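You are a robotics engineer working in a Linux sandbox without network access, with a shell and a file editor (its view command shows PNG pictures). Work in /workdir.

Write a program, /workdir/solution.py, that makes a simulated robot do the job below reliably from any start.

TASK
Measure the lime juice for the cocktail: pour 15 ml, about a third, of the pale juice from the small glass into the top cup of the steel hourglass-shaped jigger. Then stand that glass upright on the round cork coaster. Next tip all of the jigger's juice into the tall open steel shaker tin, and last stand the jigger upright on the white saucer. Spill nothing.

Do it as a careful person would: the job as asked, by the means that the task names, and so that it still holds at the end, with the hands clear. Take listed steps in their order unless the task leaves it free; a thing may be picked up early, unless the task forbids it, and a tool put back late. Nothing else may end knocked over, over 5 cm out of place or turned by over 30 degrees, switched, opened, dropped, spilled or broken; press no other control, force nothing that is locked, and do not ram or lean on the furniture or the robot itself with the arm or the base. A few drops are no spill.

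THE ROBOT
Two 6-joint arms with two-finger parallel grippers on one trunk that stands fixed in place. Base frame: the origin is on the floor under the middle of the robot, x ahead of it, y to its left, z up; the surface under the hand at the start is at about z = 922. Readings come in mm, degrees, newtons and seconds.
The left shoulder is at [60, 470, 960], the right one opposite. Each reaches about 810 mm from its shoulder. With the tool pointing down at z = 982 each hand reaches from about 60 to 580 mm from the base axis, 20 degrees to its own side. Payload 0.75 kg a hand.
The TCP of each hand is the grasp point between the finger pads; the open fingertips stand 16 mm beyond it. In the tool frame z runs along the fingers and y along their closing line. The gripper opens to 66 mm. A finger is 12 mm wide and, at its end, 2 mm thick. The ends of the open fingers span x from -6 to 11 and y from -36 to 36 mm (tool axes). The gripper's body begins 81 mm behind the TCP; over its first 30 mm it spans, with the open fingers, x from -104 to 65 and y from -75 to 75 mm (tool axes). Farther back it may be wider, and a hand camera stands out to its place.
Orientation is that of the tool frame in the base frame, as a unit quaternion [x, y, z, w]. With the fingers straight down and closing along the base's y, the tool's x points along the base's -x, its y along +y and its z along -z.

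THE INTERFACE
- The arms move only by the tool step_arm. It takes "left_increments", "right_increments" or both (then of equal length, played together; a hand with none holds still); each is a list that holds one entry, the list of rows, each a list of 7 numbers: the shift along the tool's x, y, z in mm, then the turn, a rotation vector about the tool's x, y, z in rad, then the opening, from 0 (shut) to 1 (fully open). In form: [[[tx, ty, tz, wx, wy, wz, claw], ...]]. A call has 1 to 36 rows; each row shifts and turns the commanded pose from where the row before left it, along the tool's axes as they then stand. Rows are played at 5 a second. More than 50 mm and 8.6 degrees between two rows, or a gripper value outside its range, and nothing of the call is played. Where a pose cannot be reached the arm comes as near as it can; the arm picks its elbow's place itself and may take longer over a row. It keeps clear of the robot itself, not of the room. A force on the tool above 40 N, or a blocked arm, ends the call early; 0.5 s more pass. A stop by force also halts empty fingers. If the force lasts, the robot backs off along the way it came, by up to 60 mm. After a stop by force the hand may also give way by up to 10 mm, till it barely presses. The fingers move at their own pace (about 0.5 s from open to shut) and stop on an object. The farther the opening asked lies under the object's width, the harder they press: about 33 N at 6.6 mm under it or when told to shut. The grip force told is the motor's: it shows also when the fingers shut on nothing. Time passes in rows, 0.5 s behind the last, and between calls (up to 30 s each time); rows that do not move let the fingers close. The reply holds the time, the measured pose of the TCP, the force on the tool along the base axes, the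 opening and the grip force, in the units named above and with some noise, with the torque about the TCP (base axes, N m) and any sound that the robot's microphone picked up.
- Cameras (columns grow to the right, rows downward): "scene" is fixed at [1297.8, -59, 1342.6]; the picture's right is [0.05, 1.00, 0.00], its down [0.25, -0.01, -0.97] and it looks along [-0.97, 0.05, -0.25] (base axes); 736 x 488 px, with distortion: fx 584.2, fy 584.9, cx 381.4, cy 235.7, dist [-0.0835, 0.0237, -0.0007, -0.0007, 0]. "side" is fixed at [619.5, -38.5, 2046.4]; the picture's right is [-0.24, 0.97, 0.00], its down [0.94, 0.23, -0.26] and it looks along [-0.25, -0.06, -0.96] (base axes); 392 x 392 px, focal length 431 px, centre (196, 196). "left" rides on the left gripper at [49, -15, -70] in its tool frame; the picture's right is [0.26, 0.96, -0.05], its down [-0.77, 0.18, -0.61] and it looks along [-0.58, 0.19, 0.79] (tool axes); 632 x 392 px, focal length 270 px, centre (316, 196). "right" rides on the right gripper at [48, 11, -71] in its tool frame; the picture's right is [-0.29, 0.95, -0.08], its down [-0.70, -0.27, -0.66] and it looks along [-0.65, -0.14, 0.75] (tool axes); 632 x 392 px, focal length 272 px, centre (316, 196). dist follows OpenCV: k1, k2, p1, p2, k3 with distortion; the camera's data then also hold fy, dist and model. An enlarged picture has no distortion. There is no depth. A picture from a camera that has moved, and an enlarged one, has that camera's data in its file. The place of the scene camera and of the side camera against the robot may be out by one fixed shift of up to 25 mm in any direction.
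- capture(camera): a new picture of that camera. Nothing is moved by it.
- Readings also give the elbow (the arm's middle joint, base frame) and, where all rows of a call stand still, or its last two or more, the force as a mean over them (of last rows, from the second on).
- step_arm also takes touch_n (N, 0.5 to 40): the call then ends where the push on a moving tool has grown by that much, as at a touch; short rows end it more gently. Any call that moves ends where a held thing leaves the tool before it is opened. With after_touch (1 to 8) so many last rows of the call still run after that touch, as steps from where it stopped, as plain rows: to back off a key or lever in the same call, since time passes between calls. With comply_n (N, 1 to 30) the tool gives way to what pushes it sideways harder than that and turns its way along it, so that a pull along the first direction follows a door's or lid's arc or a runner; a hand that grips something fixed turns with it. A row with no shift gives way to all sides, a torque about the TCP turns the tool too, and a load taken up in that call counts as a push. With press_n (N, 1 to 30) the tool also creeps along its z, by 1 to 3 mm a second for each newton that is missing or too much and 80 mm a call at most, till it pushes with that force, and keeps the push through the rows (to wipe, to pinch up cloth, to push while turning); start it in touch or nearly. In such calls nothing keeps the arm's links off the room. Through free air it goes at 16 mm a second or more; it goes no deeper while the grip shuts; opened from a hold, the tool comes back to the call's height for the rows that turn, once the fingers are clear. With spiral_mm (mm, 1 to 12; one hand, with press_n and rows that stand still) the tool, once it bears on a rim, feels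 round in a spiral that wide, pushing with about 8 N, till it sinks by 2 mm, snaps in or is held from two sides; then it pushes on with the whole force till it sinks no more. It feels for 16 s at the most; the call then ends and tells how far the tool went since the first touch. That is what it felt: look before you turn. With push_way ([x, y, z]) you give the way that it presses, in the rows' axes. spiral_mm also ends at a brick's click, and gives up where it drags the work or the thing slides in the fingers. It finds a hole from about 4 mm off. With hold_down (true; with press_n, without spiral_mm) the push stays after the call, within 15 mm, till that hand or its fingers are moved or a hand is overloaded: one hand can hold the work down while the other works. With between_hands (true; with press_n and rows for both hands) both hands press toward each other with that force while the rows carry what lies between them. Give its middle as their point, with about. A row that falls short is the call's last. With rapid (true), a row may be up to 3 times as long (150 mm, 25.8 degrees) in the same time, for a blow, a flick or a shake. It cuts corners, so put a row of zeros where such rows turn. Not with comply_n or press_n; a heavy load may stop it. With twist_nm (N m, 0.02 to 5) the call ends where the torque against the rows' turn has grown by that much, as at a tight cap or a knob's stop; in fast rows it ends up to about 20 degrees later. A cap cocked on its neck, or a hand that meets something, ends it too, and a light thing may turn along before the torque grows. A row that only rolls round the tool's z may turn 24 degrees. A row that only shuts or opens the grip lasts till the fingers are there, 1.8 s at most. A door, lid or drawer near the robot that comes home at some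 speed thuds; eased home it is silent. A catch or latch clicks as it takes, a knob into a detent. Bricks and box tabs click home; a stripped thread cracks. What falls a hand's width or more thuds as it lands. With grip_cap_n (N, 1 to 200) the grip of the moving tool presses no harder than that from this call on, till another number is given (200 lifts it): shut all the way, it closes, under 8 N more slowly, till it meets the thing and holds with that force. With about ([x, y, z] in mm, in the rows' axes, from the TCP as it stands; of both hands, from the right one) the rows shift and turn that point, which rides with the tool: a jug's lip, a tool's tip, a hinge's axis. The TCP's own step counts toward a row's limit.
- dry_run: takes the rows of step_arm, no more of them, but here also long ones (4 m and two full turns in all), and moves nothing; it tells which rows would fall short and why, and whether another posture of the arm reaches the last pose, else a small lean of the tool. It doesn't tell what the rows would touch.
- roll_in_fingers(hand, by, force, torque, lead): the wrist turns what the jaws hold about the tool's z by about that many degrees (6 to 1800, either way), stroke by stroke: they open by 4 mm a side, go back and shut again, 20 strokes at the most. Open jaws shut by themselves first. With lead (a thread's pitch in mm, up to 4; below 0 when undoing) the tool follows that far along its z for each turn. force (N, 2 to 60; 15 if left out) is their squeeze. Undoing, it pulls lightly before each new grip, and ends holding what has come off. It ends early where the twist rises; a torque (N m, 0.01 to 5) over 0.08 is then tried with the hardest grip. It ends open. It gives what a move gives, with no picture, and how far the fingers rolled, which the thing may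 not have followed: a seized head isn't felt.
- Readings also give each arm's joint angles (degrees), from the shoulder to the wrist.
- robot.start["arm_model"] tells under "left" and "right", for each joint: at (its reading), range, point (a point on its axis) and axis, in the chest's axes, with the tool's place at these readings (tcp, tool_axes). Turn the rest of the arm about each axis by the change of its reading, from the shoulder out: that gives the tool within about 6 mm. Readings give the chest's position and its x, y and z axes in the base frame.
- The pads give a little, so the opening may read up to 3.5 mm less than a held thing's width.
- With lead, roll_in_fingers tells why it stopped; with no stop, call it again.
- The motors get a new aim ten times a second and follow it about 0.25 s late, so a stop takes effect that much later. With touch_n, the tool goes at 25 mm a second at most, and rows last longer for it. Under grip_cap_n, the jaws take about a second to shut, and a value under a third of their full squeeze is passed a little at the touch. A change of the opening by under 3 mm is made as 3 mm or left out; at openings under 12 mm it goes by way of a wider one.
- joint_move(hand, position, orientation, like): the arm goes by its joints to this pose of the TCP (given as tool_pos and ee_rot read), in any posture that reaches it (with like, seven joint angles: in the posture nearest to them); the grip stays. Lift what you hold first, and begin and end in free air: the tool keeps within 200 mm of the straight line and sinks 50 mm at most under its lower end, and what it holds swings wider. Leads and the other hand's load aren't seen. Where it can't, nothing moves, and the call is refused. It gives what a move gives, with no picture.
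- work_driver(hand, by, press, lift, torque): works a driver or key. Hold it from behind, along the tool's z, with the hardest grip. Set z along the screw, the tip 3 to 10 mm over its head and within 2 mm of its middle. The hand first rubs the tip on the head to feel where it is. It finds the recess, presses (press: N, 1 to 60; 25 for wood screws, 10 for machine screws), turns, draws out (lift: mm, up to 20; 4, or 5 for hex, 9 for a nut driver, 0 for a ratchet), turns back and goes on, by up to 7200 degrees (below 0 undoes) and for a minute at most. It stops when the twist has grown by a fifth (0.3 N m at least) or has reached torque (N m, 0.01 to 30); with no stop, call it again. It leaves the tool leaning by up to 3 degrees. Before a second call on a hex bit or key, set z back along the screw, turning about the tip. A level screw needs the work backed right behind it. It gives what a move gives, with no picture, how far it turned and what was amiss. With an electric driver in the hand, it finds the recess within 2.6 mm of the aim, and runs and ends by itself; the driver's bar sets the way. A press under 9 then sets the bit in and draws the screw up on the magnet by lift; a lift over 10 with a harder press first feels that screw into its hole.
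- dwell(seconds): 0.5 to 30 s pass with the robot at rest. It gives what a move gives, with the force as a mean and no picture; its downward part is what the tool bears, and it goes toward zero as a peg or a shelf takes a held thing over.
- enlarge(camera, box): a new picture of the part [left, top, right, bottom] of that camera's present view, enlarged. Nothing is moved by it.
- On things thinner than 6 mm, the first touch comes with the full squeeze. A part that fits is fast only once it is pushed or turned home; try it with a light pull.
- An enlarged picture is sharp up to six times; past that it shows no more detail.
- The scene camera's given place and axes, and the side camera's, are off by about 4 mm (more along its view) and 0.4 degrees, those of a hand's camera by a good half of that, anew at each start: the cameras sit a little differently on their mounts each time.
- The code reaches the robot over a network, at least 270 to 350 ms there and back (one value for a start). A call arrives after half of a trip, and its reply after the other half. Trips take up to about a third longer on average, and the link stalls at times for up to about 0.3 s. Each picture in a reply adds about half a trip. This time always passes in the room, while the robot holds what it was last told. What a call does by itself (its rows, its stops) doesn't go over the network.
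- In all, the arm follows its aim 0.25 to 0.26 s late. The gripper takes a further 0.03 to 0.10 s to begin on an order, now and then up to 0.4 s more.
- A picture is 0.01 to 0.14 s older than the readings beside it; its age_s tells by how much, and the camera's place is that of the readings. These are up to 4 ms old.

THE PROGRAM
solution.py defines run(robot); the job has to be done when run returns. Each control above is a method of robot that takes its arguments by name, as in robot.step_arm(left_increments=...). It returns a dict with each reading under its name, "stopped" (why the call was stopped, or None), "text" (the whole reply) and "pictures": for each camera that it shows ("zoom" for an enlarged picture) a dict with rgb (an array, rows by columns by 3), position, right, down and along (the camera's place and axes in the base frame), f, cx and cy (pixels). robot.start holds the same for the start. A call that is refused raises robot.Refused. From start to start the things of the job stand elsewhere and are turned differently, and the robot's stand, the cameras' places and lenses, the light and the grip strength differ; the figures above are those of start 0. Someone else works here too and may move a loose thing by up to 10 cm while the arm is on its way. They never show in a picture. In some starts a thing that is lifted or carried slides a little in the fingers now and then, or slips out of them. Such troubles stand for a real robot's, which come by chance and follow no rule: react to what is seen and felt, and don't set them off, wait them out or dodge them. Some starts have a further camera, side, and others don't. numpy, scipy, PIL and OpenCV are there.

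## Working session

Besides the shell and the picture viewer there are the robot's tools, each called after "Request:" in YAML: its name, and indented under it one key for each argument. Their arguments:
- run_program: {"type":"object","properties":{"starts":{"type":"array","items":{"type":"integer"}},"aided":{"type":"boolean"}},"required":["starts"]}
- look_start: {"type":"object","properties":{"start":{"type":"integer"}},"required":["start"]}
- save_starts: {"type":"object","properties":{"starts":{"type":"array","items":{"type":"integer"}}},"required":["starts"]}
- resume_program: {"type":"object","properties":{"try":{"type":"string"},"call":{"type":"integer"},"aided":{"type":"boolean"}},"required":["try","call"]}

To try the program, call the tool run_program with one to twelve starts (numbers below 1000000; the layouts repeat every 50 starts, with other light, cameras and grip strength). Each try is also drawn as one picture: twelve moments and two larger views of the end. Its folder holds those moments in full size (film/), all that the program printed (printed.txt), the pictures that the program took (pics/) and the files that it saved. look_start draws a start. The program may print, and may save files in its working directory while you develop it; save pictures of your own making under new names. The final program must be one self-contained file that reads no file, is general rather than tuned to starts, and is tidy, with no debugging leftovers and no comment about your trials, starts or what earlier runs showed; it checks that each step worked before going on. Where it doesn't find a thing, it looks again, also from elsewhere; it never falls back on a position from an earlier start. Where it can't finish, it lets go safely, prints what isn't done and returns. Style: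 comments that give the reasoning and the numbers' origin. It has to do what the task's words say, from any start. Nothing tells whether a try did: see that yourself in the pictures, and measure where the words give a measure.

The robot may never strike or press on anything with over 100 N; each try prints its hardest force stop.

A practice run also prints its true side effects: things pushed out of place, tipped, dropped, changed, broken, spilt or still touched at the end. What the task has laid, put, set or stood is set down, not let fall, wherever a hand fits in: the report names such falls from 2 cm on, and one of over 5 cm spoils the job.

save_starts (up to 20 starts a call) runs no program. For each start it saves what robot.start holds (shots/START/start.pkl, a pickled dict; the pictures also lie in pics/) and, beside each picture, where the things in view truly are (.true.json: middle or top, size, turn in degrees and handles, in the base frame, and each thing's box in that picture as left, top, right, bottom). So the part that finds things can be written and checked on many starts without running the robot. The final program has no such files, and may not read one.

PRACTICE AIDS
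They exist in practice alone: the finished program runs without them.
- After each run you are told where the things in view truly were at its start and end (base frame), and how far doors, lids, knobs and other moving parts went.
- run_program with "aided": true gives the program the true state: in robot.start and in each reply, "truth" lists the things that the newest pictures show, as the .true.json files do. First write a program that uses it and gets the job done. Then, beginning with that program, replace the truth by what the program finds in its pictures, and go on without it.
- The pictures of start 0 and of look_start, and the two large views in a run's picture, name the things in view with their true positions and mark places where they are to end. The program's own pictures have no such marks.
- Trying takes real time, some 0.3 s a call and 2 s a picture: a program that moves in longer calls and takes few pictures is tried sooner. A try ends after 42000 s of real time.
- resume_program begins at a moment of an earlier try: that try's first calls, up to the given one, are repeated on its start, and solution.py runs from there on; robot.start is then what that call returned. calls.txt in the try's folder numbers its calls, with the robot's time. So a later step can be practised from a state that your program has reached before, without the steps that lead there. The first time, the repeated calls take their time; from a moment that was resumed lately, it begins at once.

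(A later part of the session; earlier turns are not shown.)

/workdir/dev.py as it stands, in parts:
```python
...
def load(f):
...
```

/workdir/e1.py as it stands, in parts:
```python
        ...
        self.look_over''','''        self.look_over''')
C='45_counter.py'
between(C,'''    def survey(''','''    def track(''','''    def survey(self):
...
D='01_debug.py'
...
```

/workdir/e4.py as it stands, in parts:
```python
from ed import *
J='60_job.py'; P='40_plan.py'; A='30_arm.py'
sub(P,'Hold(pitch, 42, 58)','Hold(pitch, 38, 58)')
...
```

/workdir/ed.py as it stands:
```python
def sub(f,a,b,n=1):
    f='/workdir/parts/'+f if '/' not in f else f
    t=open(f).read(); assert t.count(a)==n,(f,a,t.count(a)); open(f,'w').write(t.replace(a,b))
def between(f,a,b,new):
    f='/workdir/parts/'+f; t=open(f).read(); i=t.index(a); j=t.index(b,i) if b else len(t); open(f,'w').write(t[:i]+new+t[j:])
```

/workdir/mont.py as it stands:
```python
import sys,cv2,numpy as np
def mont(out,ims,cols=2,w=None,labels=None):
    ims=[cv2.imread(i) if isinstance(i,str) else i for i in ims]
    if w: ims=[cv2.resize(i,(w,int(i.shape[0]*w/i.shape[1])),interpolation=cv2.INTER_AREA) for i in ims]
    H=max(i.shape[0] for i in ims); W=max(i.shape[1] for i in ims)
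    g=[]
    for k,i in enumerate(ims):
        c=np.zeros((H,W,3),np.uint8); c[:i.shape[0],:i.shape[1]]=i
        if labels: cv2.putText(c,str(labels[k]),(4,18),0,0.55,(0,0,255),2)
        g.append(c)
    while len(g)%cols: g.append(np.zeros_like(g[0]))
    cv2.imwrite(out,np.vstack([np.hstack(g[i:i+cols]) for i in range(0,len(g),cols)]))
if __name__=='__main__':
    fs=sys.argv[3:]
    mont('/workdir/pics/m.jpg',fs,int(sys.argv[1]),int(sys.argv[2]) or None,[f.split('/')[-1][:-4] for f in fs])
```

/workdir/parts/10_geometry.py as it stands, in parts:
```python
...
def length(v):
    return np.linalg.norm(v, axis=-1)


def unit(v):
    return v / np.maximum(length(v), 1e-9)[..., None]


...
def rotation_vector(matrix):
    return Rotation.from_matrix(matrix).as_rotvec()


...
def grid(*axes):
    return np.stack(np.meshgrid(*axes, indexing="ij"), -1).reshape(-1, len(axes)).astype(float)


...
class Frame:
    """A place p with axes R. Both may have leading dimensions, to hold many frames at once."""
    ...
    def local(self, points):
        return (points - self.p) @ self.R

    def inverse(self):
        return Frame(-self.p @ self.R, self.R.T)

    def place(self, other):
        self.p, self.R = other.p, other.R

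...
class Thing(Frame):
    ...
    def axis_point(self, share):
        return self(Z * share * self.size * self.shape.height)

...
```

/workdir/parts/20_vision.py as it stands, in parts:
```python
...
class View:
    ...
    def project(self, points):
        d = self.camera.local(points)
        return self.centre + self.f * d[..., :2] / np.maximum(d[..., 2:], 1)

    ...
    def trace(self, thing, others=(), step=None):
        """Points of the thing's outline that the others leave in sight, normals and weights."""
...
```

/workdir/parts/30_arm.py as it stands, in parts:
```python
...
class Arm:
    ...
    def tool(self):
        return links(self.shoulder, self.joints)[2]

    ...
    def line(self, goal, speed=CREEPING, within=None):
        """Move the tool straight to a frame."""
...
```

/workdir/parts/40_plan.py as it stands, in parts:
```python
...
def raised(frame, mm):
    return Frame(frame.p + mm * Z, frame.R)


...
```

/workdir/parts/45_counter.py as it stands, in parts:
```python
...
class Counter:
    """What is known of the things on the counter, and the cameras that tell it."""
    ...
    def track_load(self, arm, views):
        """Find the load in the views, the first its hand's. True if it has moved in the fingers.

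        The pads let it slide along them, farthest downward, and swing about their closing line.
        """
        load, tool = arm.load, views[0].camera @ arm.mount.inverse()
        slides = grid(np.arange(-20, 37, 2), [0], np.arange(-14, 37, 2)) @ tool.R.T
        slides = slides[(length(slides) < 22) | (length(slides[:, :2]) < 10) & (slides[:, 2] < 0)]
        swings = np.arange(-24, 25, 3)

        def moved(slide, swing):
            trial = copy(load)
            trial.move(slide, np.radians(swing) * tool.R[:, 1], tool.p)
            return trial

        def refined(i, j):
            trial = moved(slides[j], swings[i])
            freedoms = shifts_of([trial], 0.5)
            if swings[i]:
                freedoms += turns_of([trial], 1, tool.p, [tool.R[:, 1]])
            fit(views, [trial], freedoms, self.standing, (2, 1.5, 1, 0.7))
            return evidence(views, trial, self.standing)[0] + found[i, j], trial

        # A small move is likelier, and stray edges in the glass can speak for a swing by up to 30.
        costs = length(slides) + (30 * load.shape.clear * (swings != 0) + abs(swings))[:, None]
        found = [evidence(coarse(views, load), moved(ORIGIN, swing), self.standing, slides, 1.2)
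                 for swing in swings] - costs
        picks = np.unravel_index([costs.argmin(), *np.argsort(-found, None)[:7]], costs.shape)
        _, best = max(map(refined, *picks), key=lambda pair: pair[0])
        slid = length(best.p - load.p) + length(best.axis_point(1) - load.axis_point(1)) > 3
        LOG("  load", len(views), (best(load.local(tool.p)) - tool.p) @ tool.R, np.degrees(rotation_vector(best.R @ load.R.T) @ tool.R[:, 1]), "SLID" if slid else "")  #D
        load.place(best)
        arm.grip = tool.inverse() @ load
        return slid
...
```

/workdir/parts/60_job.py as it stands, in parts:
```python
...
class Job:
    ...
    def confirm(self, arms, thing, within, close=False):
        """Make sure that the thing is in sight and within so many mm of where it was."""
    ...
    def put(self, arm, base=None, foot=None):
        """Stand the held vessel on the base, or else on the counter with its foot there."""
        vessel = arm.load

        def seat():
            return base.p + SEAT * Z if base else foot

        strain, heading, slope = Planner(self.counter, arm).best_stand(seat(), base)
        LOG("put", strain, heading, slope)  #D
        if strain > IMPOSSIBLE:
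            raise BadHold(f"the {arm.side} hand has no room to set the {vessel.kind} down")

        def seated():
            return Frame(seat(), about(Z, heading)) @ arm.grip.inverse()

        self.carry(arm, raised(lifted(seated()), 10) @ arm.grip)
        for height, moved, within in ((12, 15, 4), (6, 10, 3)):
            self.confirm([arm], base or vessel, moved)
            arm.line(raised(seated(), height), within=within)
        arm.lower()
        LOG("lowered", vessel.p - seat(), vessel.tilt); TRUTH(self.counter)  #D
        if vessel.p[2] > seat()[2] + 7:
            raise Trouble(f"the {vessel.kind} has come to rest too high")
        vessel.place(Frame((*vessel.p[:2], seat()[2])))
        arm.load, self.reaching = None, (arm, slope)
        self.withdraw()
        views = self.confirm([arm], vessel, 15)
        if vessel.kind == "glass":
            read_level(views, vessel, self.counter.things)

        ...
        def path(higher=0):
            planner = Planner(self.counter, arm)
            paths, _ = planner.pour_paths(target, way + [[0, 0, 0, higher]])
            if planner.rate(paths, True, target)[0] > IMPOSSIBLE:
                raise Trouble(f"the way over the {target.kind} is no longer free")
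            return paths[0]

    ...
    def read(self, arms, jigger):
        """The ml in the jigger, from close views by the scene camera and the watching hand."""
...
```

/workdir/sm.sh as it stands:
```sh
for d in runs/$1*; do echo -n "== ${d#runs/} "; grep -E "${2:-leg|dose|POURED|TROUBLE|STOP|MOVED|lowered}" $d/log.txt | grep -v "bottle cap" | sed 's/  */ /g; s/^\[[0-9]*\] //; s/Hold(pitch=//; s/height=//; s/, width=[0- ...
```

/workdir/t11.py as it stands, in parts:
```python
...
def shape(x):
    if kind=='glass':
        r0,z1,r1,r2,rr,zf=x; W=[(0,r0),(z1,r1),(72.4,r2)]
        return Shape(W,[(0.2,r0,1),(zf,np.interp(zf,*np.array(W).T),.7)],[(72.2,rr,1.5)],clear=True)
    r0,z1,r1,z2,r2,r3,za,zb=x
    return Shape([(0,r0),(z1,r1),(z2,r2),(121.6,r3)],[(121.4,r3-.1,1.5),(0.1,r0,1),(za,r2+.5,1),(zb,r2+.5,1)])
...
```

```bash
cd /workdir && bash sm.sh 042 "leg|dose|POURED|TROUBLE|STOP|MOVED|lowered|SLID|width" | sed 's/lowered/lw/g; s/ SLID//g; s/TROUBLE/T/g'
```

```text
== 042_start51 leg glass 1.78 (0, 1) right 35, 36|width 56.60 58.04 slope 0.00|load 3 [31.7 -0. 27.8] 0.00|T the glass has slid in the fingers|load 3 [ 1.6 0. -2.7] 0.00|load 3 [ 0.7 0.1 -3.8] 0.00|lw [ 1.3 -0.5 -32.5] 0.56|leg glass 1.78 (0, 1) right 35, 36|width 57.50 58.04 slope 0.00|load 3 [30.4 -0. 28. ] 0.00|T the glass has slid in the fingers|lw [ -0.2 -1.4 -33.7] 0.38|leg glass 1.78 (0, 1) right 35, 36|width 56.80 58.04 slope 0.00|load 3 [34.2 0.6 25.6] 0.00|T the glass has slid in the fingers|lw [ 0.4 -1.9 -32.9] 0.21|leg glass 1.78 (0, 1) right 35, 36|width 56.60 58.04 slope 0.00|load 3 [35.2 0.3 25.4] 0.00|T the glass has slid in the fingers|lw [ -0.7 -0.2 -33.4] 0.31|leg glass 1.78 (0, 1) right 35, 36|width 57.10 58.04 slope 0.00|load 3 [7.1 0.7 6. ] -16.02|load 3 [ 7.7 -0.5 -2.1]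 0.00|load 3 [-2.8 -1.1 0.6] 0.00|load 3 [ 3.4 -0.6 2.9] 0.00|load 3 [-4.5 -0.7 -3.3] 0.00|load 3 [ 1.5 0.7 -1.1] 0.00|load 3 [-1.9 -0.1 1.6] 0.00|load 3 [ 2.1 -0. -1.8] 0.00|T the way over the jigger is no longer free|load 3 [ 1.6 -0.4 1.4] 0.00|dose 11.00 e 0.00|POURED 11.17|dose 3.83 e 0.08|load 4 [-0.4 -0.1 0.3] 2.87|POURED 14.45|load 3 [-1.3 0.5 1.4] 0.00|lw [2.1 3. 1.1] 1.93|leg jigger 1.82 (0, 1) right 28, 74|width 16.70 17.00 slope 0.00|load 3 [ 1.4 0.4 -2.1] 0.00|load 3 [ 1.3 -0.4 -1.2] 2.67|load 3 [-0.8 0.5 -0.7] -1.58|lw [ 3.5 -3.4 -0.3] 1.52|
== 042_start71 leg glass 1.88 (0, 1) right 35, 36|width 57.80 58.03 slope 0.00|load 3 [17.2 -0.6 21.1] 0.00|T the glass has slid in the fingers|lw [3.6 5.3 0.7] 1.75|leg glass 1.88 (0, 1) right 35, 36|width 57.40 58.03 slope 0.00|load 4 [ 0.8 -0.9 1.6] -3.12|dose 11.00 e 0.00|POURED 9.51|dose 5.49 e 0.30|POURED 16.39|load 3 [1.5 0.5 1.4] 0.00|lw [2.1 2.6 1.6] 1.56|leg jigger 10.61 (0, 7) right 28, 74|width 16.80 16.94 slope 0.00|load 3 [ 1.6 0.3 -0.5] 0.00|load 3 [-0.4 0.8 1. ] 2.01|load 3 [-2.9 -0.6 0.1] 3.68|load 3 [3.8 0.7 0.3] 0.00|lw [ 1. -1.3 -1.7] 0.98|leg jigger 0.97 (0, 1) left 16, 74|width 16.50 16.94 slope 0.00|load 3 [ 2.3 0.8 -2.3] 0.00|load 3 [-2.9 -0.5 0.2] 2.82|lw [1.5 1.2 1.3] 0.99|
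== 042_start72 leg glass 2.51 (0, 1) left 30, 36|width 58.10 58.08 slope 0.00|load 3 [15.9 -0.5 17. ] 0.00|T the glass has slid in the fingers|lw [ 4.2 -3. -0.8] 1.40|leg glass 2.38 (0, 1) left 30, 36|width 57.70 58.08 slope 0.00|dose 11.00 e 0.00|POURED 10.56|dose 4.44 e -0.19|POURED 16.17|load 3 [-3.4 0.3 2.5] 0.00|lw [ 6. -3.8 2.8] 1.78|leg jigger 0.84 (0, 1) right 28, 74|width 16.40 17.01 slope 0.00|load 3 [-1.7 0.3 0.1] 0.00|load 3 [ 2. -0.3 -0.3] 1.29|load 3 [-0.4 -0.5 -0.8] 2.68|load 3 [ 2.2 0.2 -0.5] 2.08|load 3 [-1.4 0.7 2.1] 0.00|load 3 [-1.5 -0.5 1.4] -2.28|lw [ 3.3 -0.1 0.6] 1.43|
== 042_start73 leg glass 1.79 (0, 1) right 35, 36|width 57.30 58.03 slope 0.00|load 3 [ 2.3 -0.1 2.1] 0.00|load 4 [ 1.1 -0.3 1.4] -1.70|dose 11.00 e 0.00|POURED 9.99|dose 5.01 e -0.44|POURED 14.98|load 3 [-1.8 -0.3 1.5] 0.00|load 3 [ 1.6 0.6 -0.7] 0.00|lw [3.4 2.9 0.5] 1.47|leg jigger 0.68 (0, 1) right 28, 74|width 17.90 16.95 slope 0.00|load 3 [ 2.2 -0.2 0.8] 5.34|load 3 [-11.5 1.7 -2.6] 0.00|T the jigger has moved in the fingers|load 3 [-3.9 0.8 -1.3] 0.00|load 3 [-0.1 0.5 -1.5] 0.00|load 3 [ 4.2 -0.1 -1. ] 1.89|load 3 [-1.6 0.4 0.1] 0.00|load 3 [0.3 1.2 1. ] 0.00|load 3 [-2. -0.5 -0.4] 0.00|load 3 [ 0.1 -0.5 -1.9] 0.00|load 3 [-1.8 -0.1 1.8] -2.64|lw [2.8 3.3 2.8] 2.27|
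== 042_start75 leg glass 4.40 (0, 1) right 35, 36|width 57.60 58.02 slope 0.00|load 3 [2.7 0.1 1.9] 0.00|load 4 [2. 0.1 1.1] -2.69|dose 11.00 e 0.00|POURED 8.71|dose 6.29 e -0.99|POURED 17.69|lw [1. 2. 0.1] 1.19|leg jigger 0.80 (0, 1) right 28, 74|width 17.20 17.03 slope 0.00|load 3 [ 3.5 0.1 -2. ] 0.00|load 3 [-2.2 -0.3 -0.1] 0.00|load 3 [-0.8 -0.2 1.2] 1.87|load 3 [-2.1 -0.2 1.9] -4.62|lw [4. 0.9 1.4] 1.45|track jigger 0.19 found 256.64 [-9. -3. 0.] MOVED|
== 042_start76 leg glass 1.80 (0, 1) right 35, 36|width 57.50 58.07 slope 0.00|load 3 [-0.9 0.1 2.9] 0.00|dose 11.00 e 0.00|POURED 11.48|dose 3.52 e 0.21|POURED 14.90|lw [3. 2.9 0.7] 1.85|leg jigger 5.38 (0, 1) right 22, 74|width 16.30 16.84 slope 0.00|load 3 [ 0.6 -0.1 -2.1] 0.00|load 3 [ 2. 0.6 -1.6] 2.32|load 3 [-2.1 -0.2 0.7] 0.00|load 3 [-0.2 0.9 2.2] -6.98|lw [ 0.7 1.8 -2.9] 1.45|track jigger 0.13 found 246.48 [-15. -3. 0.] MOVED|T the jigger is not where it was|
```

```bash
cd /workdir && for s in 71 72; do d=runs/042_start$s; grep -A14 -m1 "width" $d/log.txt | grep -v errors | cut -c1-170; done; d=runs/042_start51;  grep -A22 -m1 "width" $d/log.txt | grep -v errors | cut -c1-170; sed -n 14,32p $d/moves.txt | cut -c1-170
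```

```text
[53] leg glass 1.88 (0, 1) right Hold(pitch=35, height=36, width=58) take 0.77 pour 0.90 put 0.21 [328.9 129.9 923.6]
[53] route right 200 0.16
[54] look right glass tool [-4.2 -2.1 -3. ] [-1.3  0.2  0.1] shares [0.7 0.5 0.4]
[54]    v011_look
[55] look right glass tool [ 0.6 -0.9 -1. ] [ 0.3 -0.4  0.2] shares [0.7 0.5 0.4]
[55]    v014_look
[55] glass level 31.40 peak 105.76
[55] width 57.80 58.03 slope 0.00
[56]   load 3 [17.2 -0.6 21.1] 0.00 SLID
[57]   load 3 [-0.1  0.1 -1.1] 0.00 
[57] look right glass tool [-1.2  1.1  0.3] [ 0.   0.1 -0.1] shares [0.7 0.4 0.3]
[57]   grip [-6.6  0.5 61.4] [  0. -35.] tilt 0.64 [0.7 0.4 0.3]
[52] leg glass 2.51 (0, 1) left Hold(pitch=30, height=36, width=58) take 1.47 pour 0.51 put 0.53 [407.1 170.9 931.9]
[53] route left 200 0.29
[54] look left glass tool [ 3.  -5.6 -0.3] [-0.3 -0.4  0.2] shares [0.4 0.5 0.4]
[54]    v011_look
[55] look left glass tool [ 0.2 -0.1  0.4] [-0. -0.  0.] shares [0.4 0.4 0.3]
[55]    v014_look
[55] glass level 31.60 peak 137.98
[55] width 58.10 58.08 slope 0.00
[56]   load 3 [15.9 -0.5 17. ] 0.00 SLID
[57]   load 3 [-0.  -0.  -0.2] 0.00 
[57] look left glass tool [-0.6 -0.1 -0.4] [ 0.1 -0.   0.1] shares [-1.   0.4  0.2]
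[57]   grip [-6.6  0.5 58.1] [  0. -30.] tilt 0.47 [-1.   0.4  0.2]
[52] leg glass 1.78 (0, 1) right Hold(pitch=35, height=36, width=58) take 0.77 pour 0.79 put 0.22 [332.7 118.5 923.6]
[53] route right 200 0.56
[54] look right glass tool [ 1.1 -4.6 -6.6] [ 0.2 -0.1  0.9] shares [0.7 0.4 0.4]
[54]    v011_look
[54] look right glass tool [-1.5 -1.1  0.3] [0.1 0.2 0.1] shares [0.7 0.5 0.4]
[55]    v014_look
[55] glass level 30.80 peak 168.61
[55] width 56.60 58.04 slope 0.00
[56]   load 3 [31.7 -0.  27.8] 0.00 SLID
[56]   load 3 [-0.  0.  0.] 0.00 
[57] look right glass tool [-0.6  0.7  1.7] [-0.2 -0.2  0.1] shares [0.6 0.4 0.5]
[57]   grip [-4.6 -0.  77.9] [  0. -35.] tilt 0.61 [0.6 0.4 0.5]
[57]    v017_look
[57] TROUBLE the glass has slid in the fingers
[57]   load 3 [ 1.6  0.  -2.7] 0.00 SLID
[58]   load 3 [ 0.1  0.  -0.3] 0.00 
[58] look right glass tool [-0.1 -0.4 -0.9] [ 0.1 -0.  -0.1] shares [0.7 0.4 0.6]
[58]   grip [-1.2 -0.  77.7] [  0. -35.] tilt 1.07 [0.7 0.4 0.6]
[58]    v020_look
t102 r n4 tcp [ 264.5 -181.6  974.9] q [ 71. -17. 140. -75.  33.  97.] lag [-0.6  1.4  0.8 -0.1 -0.5 -0.2] F [2.7, -1.2, -9.5] w 66.0 0.1  
t105 r n9 tcp [ 291.7 -166.4  953.6] q [ 66.  -9. 138. -87.  28. 108.] lag [-0.3 -0.   0.9 -0.1 -0.1 -0.3] F [-8.3, -10.7, 1.7] w 66.0 0.0  
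t107 r n4 tcp [ 291.4 -164.5  954. ] q [ 66.  -9. 138. -87.  28. 108.] lag [-0.5  0.1  0.9 -0.7 -0.3  0.5] F [-2.4, -12.3, 0.2] w 66.0 0.1  
t108 r n4 tcp [ 291.3 -163.7  954.7] q [ 66.  -9. 138. -87.  28. 107.] lag [-0.5  0.9  0.7 -0.  -0.4 -0.1] F [-1.5, -5.6, -5.0] w 61.0 0.0  
t110 r n4 tcp [ 291.2 -163.4  954.6] q [ 66.  -9. 138. -87.  28. 107.] lag [-0.5  1.   0.7 -0.4 -0.4 -0.1] F [-2.4, -0.1, -0.1] w 56.6 33.3  
t113 r n8 tcp [ 278.4 -171.2  977.5] q [ 68. -14. 138. -76.  30.  96.] lag [-0.7  1.6  1.  -0.7 -0.7  0.4] F [3.9, 0.9, -10.2] w 56.6 33.4  
t117 r n4 tcp [ 277.5 -170.7  978.7] q [ 68. -14. 137. -75.  30.  95.] lag [-0.6  0.7  0.9 -0.  -0.5 -0.1] F [-0.8, -6.6, -6.5] w 56.6 32.8  
t120 r n8 tcp [ 264.3 -179.4 1000. ] q [ 70. -19. 137. -65.  34.  84.] lag [-0.7  1.5  0.9  0.3 -0.7 -0.6] F [3.3, 0.0, -11.9] w 56.6 32.4  
t127 r n7 tcp [ 279.2 -171.7 1026. ] q [ 70. -17. 130. -60.  40.  81.] lag [-0.3  0.   0.9  0.2 -0.5 -0.4] F [-3.3, -10.8, -5.1] w 56.6 33.0  
t132 r n8 tcp [ 291.9 -164.7 1003.3] q [ 68. -13. 130. -65.  36.  86.] lag [-0.2  0.3 -0.5  1.2  0.4 -1.3] F [-1.4, 1.5, 4.8] w 55.3 28.7  
t136 r n6 tcp [ 296.2 -162.1  999.1] q [ 68. -13. 131. -69.  35.  89.] lag [-0.4  0.2 -0.3  0.7 -0.1 -1.1] F [-1.2, 2.5, 5.8] w 55.3 27.9  
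t138 r n2 tcp [ 296.3 -162.8  995.2] q [ 68. -12. 132. -70.  35.  91.] lag [-0.2  0.1 -0.2  0.5  0.4 -0.6] F [-0.7, 2.1, 7.1] w 55.3 28.5  
t139 r n2 tcp [ 296.4 -161.6  991.7] q [ 68. -12. 132. -71.  34.  92.] lag [-0.2  0.2 -0.5  0.9  0.2 -1.1] F [-0.2, 2.3, 5.4] w 55.3 28.3  
t140 r n2 tcp [ 295.7 -162.4  987. ] q [ 68. -11. 133. -73.  34.  95.] lag [-0.3  0.   0.   0.2 -0.2 -0.3] F [-1.5, 5.1, 5.4] w 55.3 28.6  
t141 r n2 tcp [ 296.2 -161.7  984.1] q [ 67. -11. 133. -74.  33.  96.] lag [-0.4  0.  -0.2  0.2 -0.3 -0.4] F [-1.8, 3.1, 5.8] w 55.3 29.0  
t143 r n2 tcp [ 296.3 -162.4  979.9] q [ 67. -11. 134. -76.  33.  98.] lag [-0.4 -0.   0.  -0.  -0.4 -0.2] F [-2.0, 4.0, 5.8] w 55.3 28.4  
t144 r n2 tcp [ 296.6 -161.7  975.9] q [ 67. -10. 134. -77.  33. 100.] lag [-0.4  0.1 -0.1  0.  -0.4 -0.3] F [-2.3, 2.7, 5.2] w 55.3 28.4  
t145 r n2 tcp [ 297.  -163.   971.6] q [ 67. -10. 135. -79.  33. 101.] lag [-0.6  0.   0.   0.  -0.5 -0.3] F [-0.5, 1.8, 5.8] w 55.3 28.9  
t146 r n2 tcp [ 297.5 -162.5  968.7] q [ 67.  -9. 135. -80.  32. 102.] lag [-0.7 -0.  -0.2  0.4 -0.5 -0.8] F [-0.1, 2.9, 5.9] w 55.3 28.6  
```

```bash
cd /workdir && cat > crop.py <<'E'
"crop.py kind half cols files...: crops round the thing, raw and overlay"
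from dev import *
ims=[]
for f in sys.argv[4:]:
    v=load(f); t=v.D[sys.argv[1]]; c=t.axis_point(.5); u=v.project(c); r=float(sys.argv[2])*v.f/length(c-v.camera.p); s=200/r
    M=np.array([[s,0,200-s*u[0]],[0,s,200-s*u[1]]])
    im=cv2.warpAffine(np.clip(v.rgb[...,::-1]**.85*2.5,0,255).astype(np.uint8),M,(400,400),flags=cv2.INTER_CUBIC)
    for p in v.project(v.trace(t,v.things,4)[0]): cv2.circle(im,tuple((M@np.r_[p,1]).round().astype(int).tolist()),1,(0,0,255),-1)
    ims.append(im)
mont('pics/m.jpg',ims,int(sys.argv[3]),400)
E
python3 crop.py glass 100 3 runs/042_start51/v01[789]_look.pkl runs/042_start71/v01[789]_look.pkl
```

```text
(no output)
```

View /workdir/pics/m.jpg

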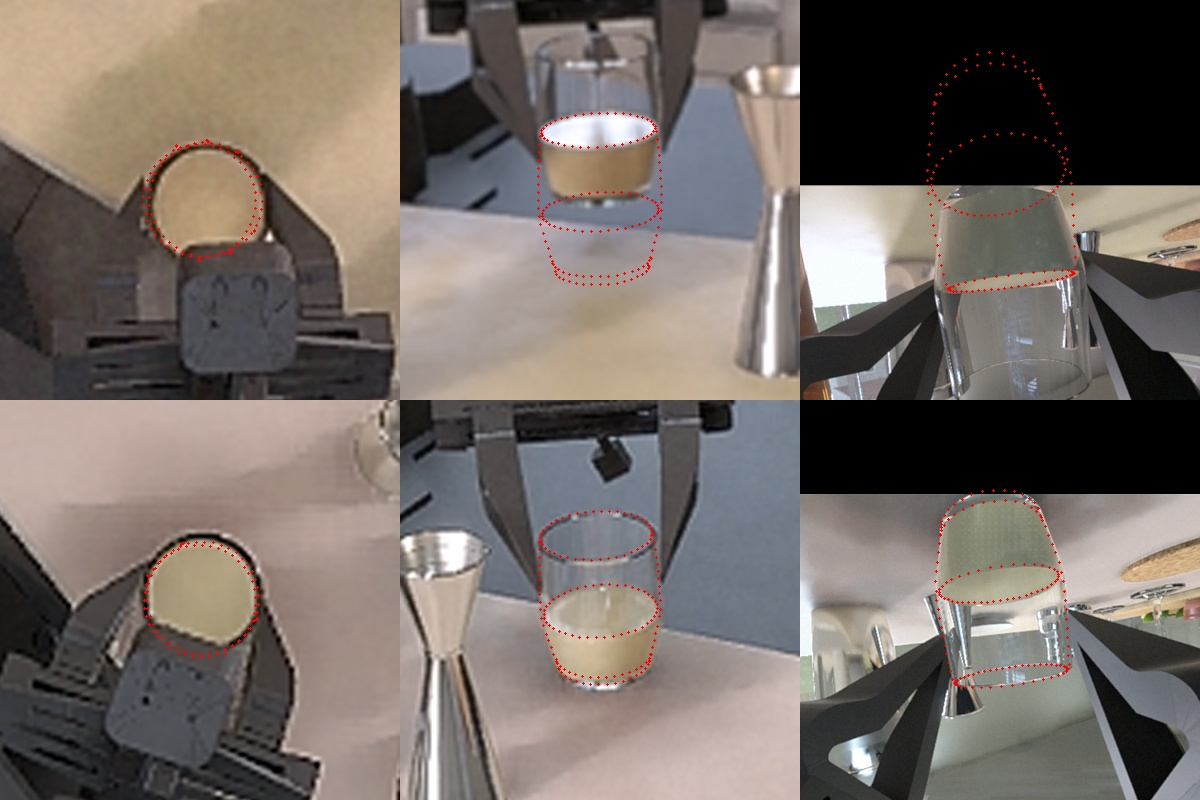

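```bash
cd /workdir && for s in 71 72; do grep -B3 -A6 -m1 "w 5[0-9]\.[0-9] [23]" runs/042_start$s/moves.txt | cut -c1-170; echo; done; cat gz.sh; bash gz.sh 039; bash gz.sh 042; grep -l "15.5  0.3 15.2\| 5.1  0.  13.9" runs/03*/log.txt
```

```text
t96 r n5 tcp [283.8 -85.9 975.4] q [ 72.   2. 121. -77.  34.  97.] lag [ 0.1  0.   0.6  0.1  0.4 -0.4] F [-6.3, -13.3, -0.6] w 66.0 0.1  
t99 r n9 tcp [310.2 -68.5 955.8] q [ 69.   8. 118. -82.  31. 101.] lag [ 0.1  0.2  0.3  1.4  0.5 -1.4] F [-7.1, -12.7, 1.6] w 66.0 0.0  
t100 r n4 tcp [311.3 -67.2 957. ] q [ 69.   8. 118. -83.  31. 102.] lag [-0.2  1.2  0.3  0.1 -0.2 -0.5] F [-0.3, 1.8, -3.2] w 61.1 0.1  
t102 r n4 tcp [311.4 -67.1 957.1] q [ 69.   8. 117. -83.  31. 101.] lag [-0.2  1.3  0.1  0.8 -0.  -1.2] F [-0.5, -1.2, 0.7] w 57.8 32.9  
t105 r n8 tcp [298.5 -76.1 979.2] q [ 70.   4. 118. -75.  33.  93.] lag [-0.2  2.1 -0.2  0.8 -0.1 -0.8] F [4.6, 7.5, -7.5] w 57.1 33.1  
t110 r n4 tcp [298.1 -75.3 980.1] q [ 70.   4. 118. -75.  33.  94.] lag [-0.2  1.1 -0.1  0.2 -0.  -0.4] F [2.9, 5.1, -2.5] w 57.1 33.0  
t112 r n8 tcp [ 287.5  -83.6 1002.1] q [ 71.  -1. 118. -69.  35.  88.] lag [-0.5  2.2 -0.1 -0.1 -0.5  0.2] F [6.8, 12.5, -5.8] w 57.1 33.2  
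t118 r n5 tcp [ 294.3  -80.5 1009. ] q [ 71.   0. 117. -68.  36.  85.] lag [ 0.1  0.3  0.6 -0.2  0.2  0.3] F [-4.3, -15.3, -4.1] w 57.1 32.6  
t122 r n7 tcp [307.  -70.3 989.5] q [ 69.   4. 116. -73.  33.  90.] lag [ 0.   0.3  0.5  0.7  0.3 -0.7] F [-6.9, -12.3, -0.2] w 57.1 32.7  
t126 r n5 tcp [307.1 -69.5 987.1] q [ 69.   4. 117. -76.  32.  93.] lag [-0.1  0.2 -0.3  0.1  0.  -0.5] F [-1.4, 3.0, 5.5] w 57.1 33.1  

t113 l n4 tcp [ 464.1 -120.2  965.3] q [-62.  46.  56.  49.  30. -53.] lag [ 0.1  3.1 -0.1 -0.  -0.1  0.5] F [7.5, -16.6, -5.4] w 66.1 0.1  
t114 l n4 tcp [ 464.2 -119.5  964.1] q [-62.  46.  56.  49.  30. -54.] lag [ 0.1  0.6 -0.1 -0.   0.1  0.1] F [-1.3, 3.0, 2.8] w 66.1 0.1  
t116 l n4 tcp [ 464.  -119.5  963.6] q [-62.  46.  56.  49.  30. -54.] lag [ 0.1  1.9 -0.   0.  -0.   0.2] F [-1.1, 3.5, -2.6] w 60.9 0.1  
t118 l n4 tcp [ 464.  -119.5  963.4] q [-62.  46.  56.  48.  30. -53.] lag [ 0.2  1.9 -0.2 -0.8  0.1  1. ] F [-2.4, 4.9, -0.1] w 58.1 29.6  
t121 l n8 tcp [ 453.9 -108.8  983.9] q [-62.  41.  60.  48.  31. -53.] lag [ 0.3  3.4 -0.2 -0.  -0.  -0. ] F [12.4, -22.8, -0.2] w 56.3 30.7  
t125 l n4 tcp [ 453.  -108.7  983.4] q [-62.  41.  61.  49.  31. -54.] lag [ 0.2  1.8  0.2  1.  -0.3 -0.7] F [10.3, -21.9, 2.8] w 56.3 30.1  
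t128 l n8 tcp [ 442.7  -98.1 1007.4] q [-63.  37.  64.  48.  32. -53.] lag [ 0.3  3.1 -0.2 -0.4 -0.2  0.5] F [11.6, -21.1, -3.1] w 56.3 29.9  
t133 l n6 tcp [ 449.1 -106.6 1015.9] q [-64.  40.  56.  48.  38. -54.] lag [ 0.3  0.4  1.3  0.3 -0.4 -0.2] F [-10.1, 24.1, -4.8] w 56.3 30.1  
t138 l n8 tcp [ 460.3 -118.   996.9] q [-63.  45.  52.  48.  37. -54.] lag [ 0.1  0.7  0.8 -0.3  0.   0. ] F [-8.0, 15.9, -1.1] w 56.3 30.2  
t143 l n5 tcp [ 459.2 -117.2  986.5] q [-63.  45.  53.  48.  37. -55.] lag [-0.   0.9 -0.  -0.1  0.1 -0.2] F [-2.1, 2.4, 2.1] w 56.3 29.9  

for d in runs/$1*; do grep "grip \[" $d/log.txt | sed 's/.*grip \[//; s/\].*//' | awk '{printf "%.0f ", $3}'; echo; done
39 39 39 39 41 41 41 41 41 41 49 49 48 44 46 46 77 74 74 73 74 72 70 
38 
38 41 41 41 41 41 41 41 44 44 78 74 73 71 71 71 71 
38 38 38 38 38 38 38 38 38 38 73 71 71 72 72 76 76 
38 38 38 38 38 38 38 38 38 38 38 38 38 76 73 73 74 74 73 73 
36 36 36 36 36 36 36 36 36 36 72 73 73 74 73 72 72 
78 78 78 76 77 77 77 77 79 79 79 79 79 80 80 80 45 48 52 46 46 46 46 48 48 48 48 48 48 48 48 50 49 49 74 74 75 74 74 74 74 74 74 
61 61 61 62 37 36 36 38 38 39 39 39 39 39 39 41 41 73 73 74 74 75 75 75 75 71 75 75 76 72 72 72 
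58 59 59 58 36 36 36 36 36 36 36 36 36 36 36 34 34 73 75 74 74 74 74 74 75 74 
39 39 39 41 41 41 41 41 41 41 41 41 77 64 64 60 63 63 61 62 59 58 58 
39 39 39 42 42 42 42 42 42 42 42 42 76 76 74 74 74 74 74 73 72 
37 37 37 37 37 37 37 37 37 37 37 37 74 75 75 73 73 74 74 75 75 
runs/035_start60/log.txt
runs/035_start64/log.txt
```

```bash
cd /workdir && python3 - <<'E'
from ed import *
sub('45_counter.py','''        slides = grid(np.arange(-20, 37, 2), [0], np.arange(-14, 37, 2)) @ tool.R.T
        slides = slides[(length(slides) < 22) | (length(slides[:, :2]) < 10) & (slides[:, 2] < 0)]
''','''        slides = grid(np.arange(-20, 31, 2), [0], np.arange(-14, 31, 2)) @ tool.R.T
        drop = min(30, load.p[2] - self.z + 4)  # at 40 the juice's edge would pass for the rim
        sunk = (length(slides[:, :2]) < 10) & (slides[:, 2] < 0) & (slides[:, 2] > -drop)
        slides = slides[sunk | (length(slides) < 20)]
''')
E
cat > t40.py <<'E'
"track_load on recorded looks: from the recorded pose, and from 24 mm above it"
from dev import *
import re,dev
dev.LOG=lambda *a:None
from multiprocessing import Pool
def groups(run):
    out=[];side=None;held=False;n=0;k=0
    for l in open(run+'/log.txt'):
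        m=re.search(r'look (left|right) (\w+) tool.*shares \[(.*)\]',l)
        if m: side=side or m.group(1); n=len(m.group(3).split()); k+=1
        if ' grip [' in l: held=True
        m=re.search(r'v(\d+)_look',l)
        if m:
            j=int(m.group(1))
            if held: out.append((run,side,n-k,[f'{run}/v{i:03d}_look.pkl' for i in range(j,j+n)]))
            side=None;held=False;k=0
    return out
def work(g):
    run,side,h,fs=g; views=[load(f) for f in fs]; T=views[0].things; z=np.median([t.p[2] for t in T])
    class A: pass
    a=A(); a.mount=Frame(*pickle.load(open(run+'/ck_glass.pkl','rb'))['arms'][side]['mount'])
    a.load=L=max(T,key=lambda t:t.tilt+(abs(t.p[2]-z)>7)); c=Counter.__new__(Counter); c.things=T; c.z=z; c.arms={0:a}
    vs=[views[h]]+views[:h]+views[h+1:]; P=Frame(L.p,L.R); tool=vs[0].camera@a.mount.inverse(); out=[]
    up=unit(Z-tool.R[:,1]*tool.R[2,1])
    for d in (0,24):
        L.place(Frame(P.p+d*up,P.R)); c.track_load(a,vs) and c.track_load(a,vs)
        out.append((length(L(P.local(tool.p))-tool.p),np.degrees(length(rotation_vector(L.R@P.R.T)))))
    return fs[0][5:-9],L.kind,round(P.tilt),np.array(out)
if __name__=='__main__':
    G=[g for r in sys.argv[1:] for d in sorted(glob.glob(f'runs/{r}*')) if os.path.exists(d+'/ck_glass.pkl') for g in groups(d)]
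    with Pool(3) as P: R=P.map(work,G,1)
    for r in R:
        if r[3][0].max()>5 or (r[2]<25 and r[3][1].max()>6): print(*r[:3],r[3].ravel())
    print(len(R))
E
time python3 t40.py 037 039 042_start7
```

```text
037_start58/v093 jigger 15 [ 0.5  0.  12.8  4.8]
037_start62/v068 jigger 0 [ 0.8  0.  18.1  5.7]
037_start62/v070 jigger 19 [ 2.   0.  13.7  0. ]
037_start62/v072 jigger 18 [ 1.5  1.4 12.7  0. ]
350
real	3m21.497s
user	6m33.017s
sys	0m3.405s
```

```bash
cd /workdir && for s in 75 76; do d=runs/042_start$s; grep -n "put" $d/log.txt | tail -1 | cut -d: -f1 | xargs -I{} tail -n +{} $d/log.txt | grep -v "errors\|route" | cut -c1-140; tail -n 13 $d/moves.txt | head -11| cut -c1-170; done
```

```text
[100] put 0.18 20.00 0.00
[101]   via [ 535. -106.  155.   30.] [ 536. -103.  152.   29.] [532. -42.  40.  20.]
[101]   load 3 [0.1 0.  0.1] 0.00 
[102] look right jigger tool [ 1.  -0.4 -1.3] [-0.1 -0.   0. ] shares [0.2 0.3 0.4]
[102]   grip [ 0.6  0.  73.8] [  0.  -26.1] tilt 0.28 [0.2 0.3 0.4]
[102]    v096_look
[103]   load 3 [-0.5 -0.2  0.2] 0.00 
[103] look right saucer tool [-1.5 -1.5 -2.3] [-0.1 -0.   0. ] shares [ 0.6  0.6 -1. ]
[103]   grip [ 0.2  0.3 73.4] [  0.  -26.1] tilt 0.49 [0.3 0.5 0.4]
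[103]    v099_look
[104]   load 3 [-2.1 -0.2  1.9] -4.62 SLID
[104]   load 3 [-0.1 -0.   0. ] 0.00 
[105] look right saucer tool [2.  1.4 0.6] [-0.  -0.1 -0.1] shares [0.6 0.6 0.4]
[105]   grip [-2.6  0.5 72.5] [  0.  -30.7] tilt 4.94 [0.3 0.3 0.5]
[105]    v102_look
[105] lower [-4.4 -4.5 -4.6 -4.6]
[105] lowered [4.  0.9 1.4] 1.45
[105]    
[106]   track jigger 0.19 found 256.64 [-9. -3.  0.] MOVED
[106] look right jigger tool [-2.5 -0.   0.7] [-0.2 -0.2  0.1] shares [0.6 0.4 0.4]
[106]    v105_look
[108]    v108_look
[108]    v110_look
t339 r n5 tcp [ 534.9 -102.3 1141.5] q [ 39.  11.  81. -19.  27.  26.] lag [-0.  -0.   1.  -0.4  0.2  0.1] F [-13.1, -12.4, -7.3] w 16.8 32.7  
t345 r n12 tcp [ 532.1  -40.7 1035.6] q [ 48.  24.  81. -60.  30.  76.] lag [ 0.1  0.6  0.1  0.4  0.4 -0.3] F [-7.1, -11.0, -0.6] w 16.8 33.1  
t350 r n8 tcp [ 548.   -37.4 1015.7] q [ 47.  28.  78. -62.  28.  77.] lag [ 0.1 -0.   1.   0.3  0.3 -0.5] F [-14.0, -13.9, -0.4] w 16.8 33.0  
t352 r n5 tcp [ 548.9  -36.3 1011.3] q [ 47.  29.  78. -62.  29.  78.] lag [-0.1  0.2  0.6  0.4  0.3 -0.3] F [-8.4, -10.5, 1.5] w 16.8 33.1  
t358 r n8 tcp [ 545.1  -36.3 1001.2] q [ 47.  29.  77. -50.  30.  66.] lag [ 0.2  0.3  0.9 -0.5 -0.1  0.5] F [-13.5, -13.7, -2.7] w 16.8 32.9  
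t359 r n2 tcp [545.9 -35.8 996.8] q [ 47.  29.  77. -52.  29.  68.] lag [ 0.3  0.4 -0.6 -0.5  0.2  0.1] F [2.1, 5.3, 9.7] w 16.8 33.1  
t360 r n2 tcp [546.  -36.  996.8] q [ 47.  29.  77. -52.  29.  69.] lag [ 0.3  0.1 -0.9 -0.1  0.5  0. ] F [5.0, 8.4, 9.9] w 16.8 32.9  
t362 r n2 tcp [546.2 -35.8 996.7] q [ 47.  29.  78. -54.  29.  69.] lag [ 0.3 -0.2 -0.9 -0.3  0.3 -0.4] F [5.6, 10.6, 12.3] w 16.8 33.2  
t363 r n2 tcp [546.3 -35.7 996.6] q [ 47.  29.  78. -54.  28.  70.] lag [ 0.2 -0.5 -1.  -0.2  0.2 -0.7] F [6.8, 11.5, 13.7] w 16.8 33.3  
t364 r n3 tcp [546.6 -35.8 996.6] q [ 47.  29.  78. -54.  28.  70.] lag [ 0.1  1.8  0.1  0.   0.3 -0.1] F [-1.6, -1.8, -2.6] w 16.8 32.8  
t366 r n4 tcp [547.6 -36.2 997.3] q [ 47.  29.  78. -54.  28.  70.] lag [ 0.   1.8  0.  -0.2  0.3  0.1] F [4.3, 5.3, 0.1] w 65.6 0.0  
[106] put 0.20 12.00 0.00
[107]   via [535. -94. 177.  12.] [536. -91. 173.  12.] [558. -15.  40.  12.]
[107]   load 3 [ 0.2  0.3 -0. ] 0.00 
[108] look right jigger tool [ 1.4 -0.4 -0. ] [-0. -0.  0.] shares [0.6 0.4 0.5]
[108]   grip [ 3.  -0.4 73.7] [ -0.  -19.7] tilt 0.87 [0.6 0.4 0.5]
[108]    v096_look
[108]   load 3 [ 1.2  0.2 -0.4] 0.00 
[109] look right saucer tool [0.5 1.  1. ] [ 0. -0.  0.] shares [ 0.5  0.7 -1. ]
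[109]   grip [ 3.9 -0.5 74.7] [ -0.  -19.7] tilt 0.34 [0.7 0.3 0.5]
[109]    v099_look
[110]   load 3 [-0.2  0.9  2.2] -6.98 SLID
[110]   load 3 [-0.1  0.1  0. ] 0.00 
[111] look right saucer tool [ 4.1 -0.6 -2.2] [ 0.1  0.  -0.1] shares [ 0.5  0.6 -1. ]
[111]   grip [ 1.7 -1.5 75.4] [ -0.  -26.7] tilt 7.04 [0.6 0.3 0.3]
[111]    v102_look
[111] lower [-1.9 -6.4 -9.5 -9.6 -9.5 -9.7]
[111] lowered [ 0.7  1.8 -2.9] 1.45
[111]    
[111]   track jigger 0.13 found 246.48 [-15.  -3.   0.] MOVED
[112] look right jigger tool [-6.9 -0.1  2.2] [-0.1 -0.2  0.1] shares [0.6 0.4 0.4]
[112]    v105_look
[112] TROUBLE the jigger is not where it was
[112]    v108_look
[113]    v110_look
[114]    v112_look
t349 r n8 tcp [ 578.6   -9.3 1015.4] q [ 53.  41.  62. -75.  37.  83.] lag [ 0.2  0.5  0.1  0.8  0.3 -0.6] F [-16.0, -20.4, -1.2] w 16.3 33.1  
t354 r n8 tcp [ 575.8  -11.9 1011.3] q [ 53.  40.  59. -61.  39.  71.] lag [ 0.3  3.1  0.4 -0.   0.   0.5] F [1.4, 2.0, -9.6] w 16.3 33.3  
t356 r n4 tcp [ 575.4  -11.1 1009.2] q [ 53.  40.  58. -60.  40.  69.] lag [ 0.3  0.5  0.1  0.8  0.3 -0.5] F [-15.7, -21.1, -2.4] w 16.3 32.9  
t357 r n2 tcp [ 576.   -11.6 1007.3] q [ 52.  41.  58. -60.  40.  70.] lag [ 0.1  0.5 -0.9  0.9  0.8 -0.6] F [2.2, 3.9, 4.6] w 16.3 33.2  
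t358 r n2 tcp [ 575.9  -12.2 1002.8] q [ 52.  41.  59. -61.  39.  71.] lag [ 0.1  0.5 -0.7  0.5  0.8 -0.1] F [2.2, 4.7, 5.9] w 16.3 33.1  
t359 r n2 tcp [575.9 -12.5 999.7] q [ 52.  41.  60. -62.  39.  73.] lag [ 0.1  0.3 -0.4  0.2  0.7  0.2] F [3.6, 7.1, 5.7] w 16.3 32.7  
t360 r n2 tcp [576.1 -12.5 999.6] q [ 52.  41.  60. -62.  39.  73.] lag [ 0.1  0.2 -0.8  0.5  0.9 -0.4] F [0.1, 1.1, 6.4] w 16.3 33.3  
t362 r n2 tcp [576.3 -11.8 999.7] q [ 53.  41.  60. -63.  38.  73.] lag [ 0.1 -0.  -1.   0.3  0.9 -1.1] F [7.6, 12.5, 10.7] w 16.3 32.8  
t363 r n2 tcp [576.4 -10.6 999.5] q [ 53.  41.  61. -65.  38.  74.] lag [ 0.2 -0.3 -0.8 -0.6  0.4 -0.6] F [7.9, 14.7, 12.5] w 16.3 33.1  
t364 r n3 tcp [576.2 -10.4 999.8] q [ 53.  41.  61. -65.  38.  74.] lag [ 0.1  2.  -0.1  0.4  0.2 -0.2] F [5.9, 6.1, -2.6] w 16.3 32.9  
t366 r n4 tcp [576.2 -10.4 999.9] q [ 53.  41.  61. -65.  37.  74.] lag [ 0.   1.9 -0.1  0.7  0.1 -0.3] F [8.0, 10.9, -0.1] w 66.0 0.1  
```

```bash
cd /workdir && python3 crop.py jigger 85 3 runs/042_start76/v{099,100,101,102,103,104,105,106,107}_look.pkl; tail -n 15 runs/042_start76/moves.txt | head -3 | cut -c1-170
```

```text
t338 r n5 tcp [ 539.2  -90.8 1162.6] q [ 50.  18.  70. -58.  41.  62.] lag [-0.1  0.2  0.4  1.2  0.2 -0.6] F [-12.1, -16.5, -8.5] w 16.3 33.0  
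t344 r n13 tcp [ 559.3  -17.3 1036.4] q [ 54.  36.  66. -74.  38.  82.] lag [-0.   0.3  0.5  0.7  0.4 -0.6] F [-13.7, -16.3, -1.0] w 16.3 33.1  
t349 r n8 tcp [ 578.6   -9.3 1015.4] q [ 53.  41.  62. -75.  37.  83.] lag [ 0.2  0.5  0.1  0.8  0.3 -0.6] F [-16.0, -20.4, -1.2] w 16.3 33.1  
```

View /workdir/pics/m.jpg

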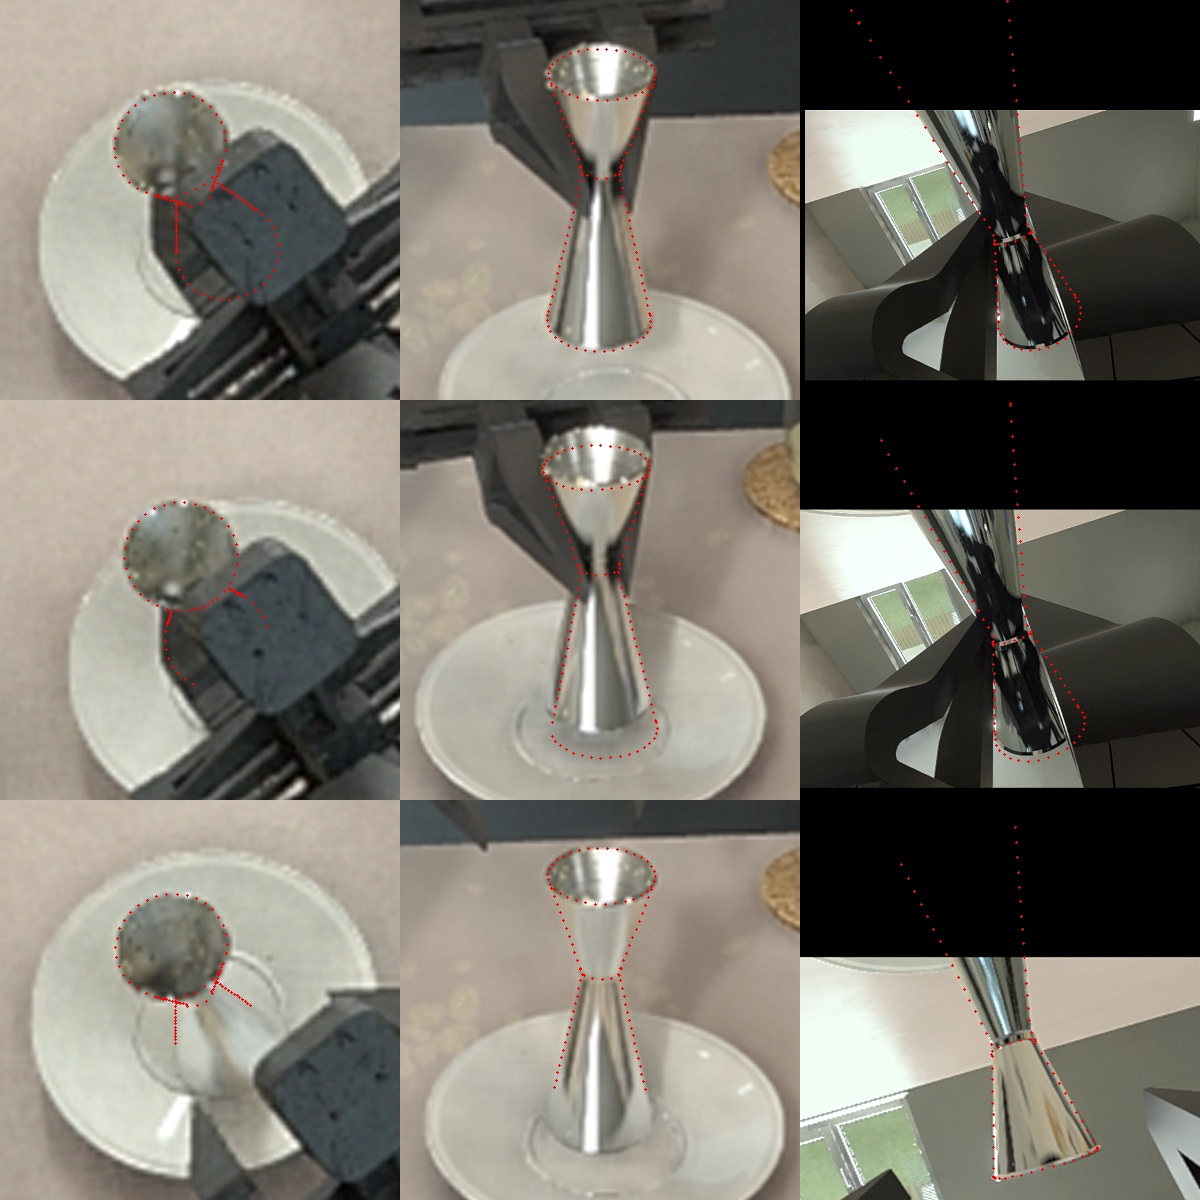

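```bash
cd /workdir && python3 - <<'E'
from ed import *
sub('60_job.py','''        for height, moved, within in ((12, 15, 4), (6, 10, 3)):
            self.confirm([arm], base or vessel, moved)
            arm.line(raised(seated(), height), within=within)
''','''        self.confirm([arm], base or vessel, 15)
        arm.line(raised(seated(), 20))
        arm.line(raised(seated(), 8), within=3)
''')
sub('45_counter.py','''        # A small move is likelier, and stray edges in the glass can speak for a swing by up to 30.
        costs = length(slides) + (30 * load.shape.clear * (swings != 0) + abs(swings))[:, None]
''','''        # A small move is likelier, and stray edges can speak for a swing by up to 30.
        costs = length(slides) + (30 * (swings != 0) + abs(swings))[:, None]
''')
E
cat > t41.py <<'E'
import glob,re,sys,numpy as np
rows=[]
for d in sorted(glob.glob('runs/0*')):
    if int(d[5:8])<int(sys.argv[1]): continue
    try: t=open(d+'/log.txt').read()
    except: continue
    D=re.findall(r'dose ([\d.]+) of ([\d.]+) from ([\d.]+) err ([-\d.]+)',t); P=re.findall(r'POURED ([\d.]+)',t); L=re.findall(r'glass level ([\d.]+)',t); S=re.findall(r'jigger step ([\d.]+) ([\d.]+) seen from ([\d.]+)',t)
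    way=re.findall(r'pour [\d.]+ \[(.*)\]',t); h=re.findall(r'leg glass.*(left|right) Hold\(pitch=(\d+)',t)
    if not P: continue
    P=[float(p) for p in P]; D=np.array(D,float)
    print(d[5:],h[-1],way[0].split()[1],'lv',L[:4],'1st %.1f'%P[0],*(['| want %.1f err %.2f ran %.1f over %+.1f'%(D[k][0],D[k][3],P[k]-P[k-1],P[k]-P[k-1]-D[k][0]) for k in range(1,len(P))]))
    if len(P)>1 and D[0][0]==11: rows.append((P[0]-11,D[1][0],D[1][3],P[1]-15))
r=np.array(rows); A=np.c_[np.ones(len(r)),r[:,0]]; c=np.linalg.lstsq(A,r[:,3],rcond=None)[0]; print(c,r[:,3].std(),(r[:,3]-A@c).std(),r[:,0].mean(),r[:,0].std())
E
python3 t41.py 32
```

```text
Traceback (most recent call last):
  File "/workdir/t41.py", line 11, in <module>
    print(d[5:],h[-1],way[0].split()[1],'lv',L[:4],'1st %.1f'%P[0],*(['| want %.1f err %.2f ran %.1f over %+.1f'%(D[k][0],D[k][3],P[k]-P[k-1],P[k]-P[k-1]-D[k][0]) for k in range(1,len(P))]))
                ~^^^^
IndexError: list index out of range
```

```bash
cd /workdir && sed -i 's/if not P: continue/if not P or not h or not way: continue/' t41.py && python3 t41.py 31 | tr -d "'()[],"
```

```text
033_start54 right 42 40. lv 29.80 30.20 1st 15.4
033_start56 left 42 40. lv 29.00 29.40 1st 19.2Traceback (most recent call last):
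  File "/workdir/t41.py", line 11, in <module>
    print(d[5:],h[-1],way[0].split()[1],'lv',L[:4],'1st %.1f'%P[0],*(['| want %.1f err %.2f ran %.1f over %+.1f'%(D[k][0],D[k][3],P[k]-P[k-1],P[k]-P[k-1]-D[k][0]) for k in range(1,len(P))]))
                                                                                                                  ~^^^
IndexError: index 1 is out of bounds for axis 0 with size 0
```

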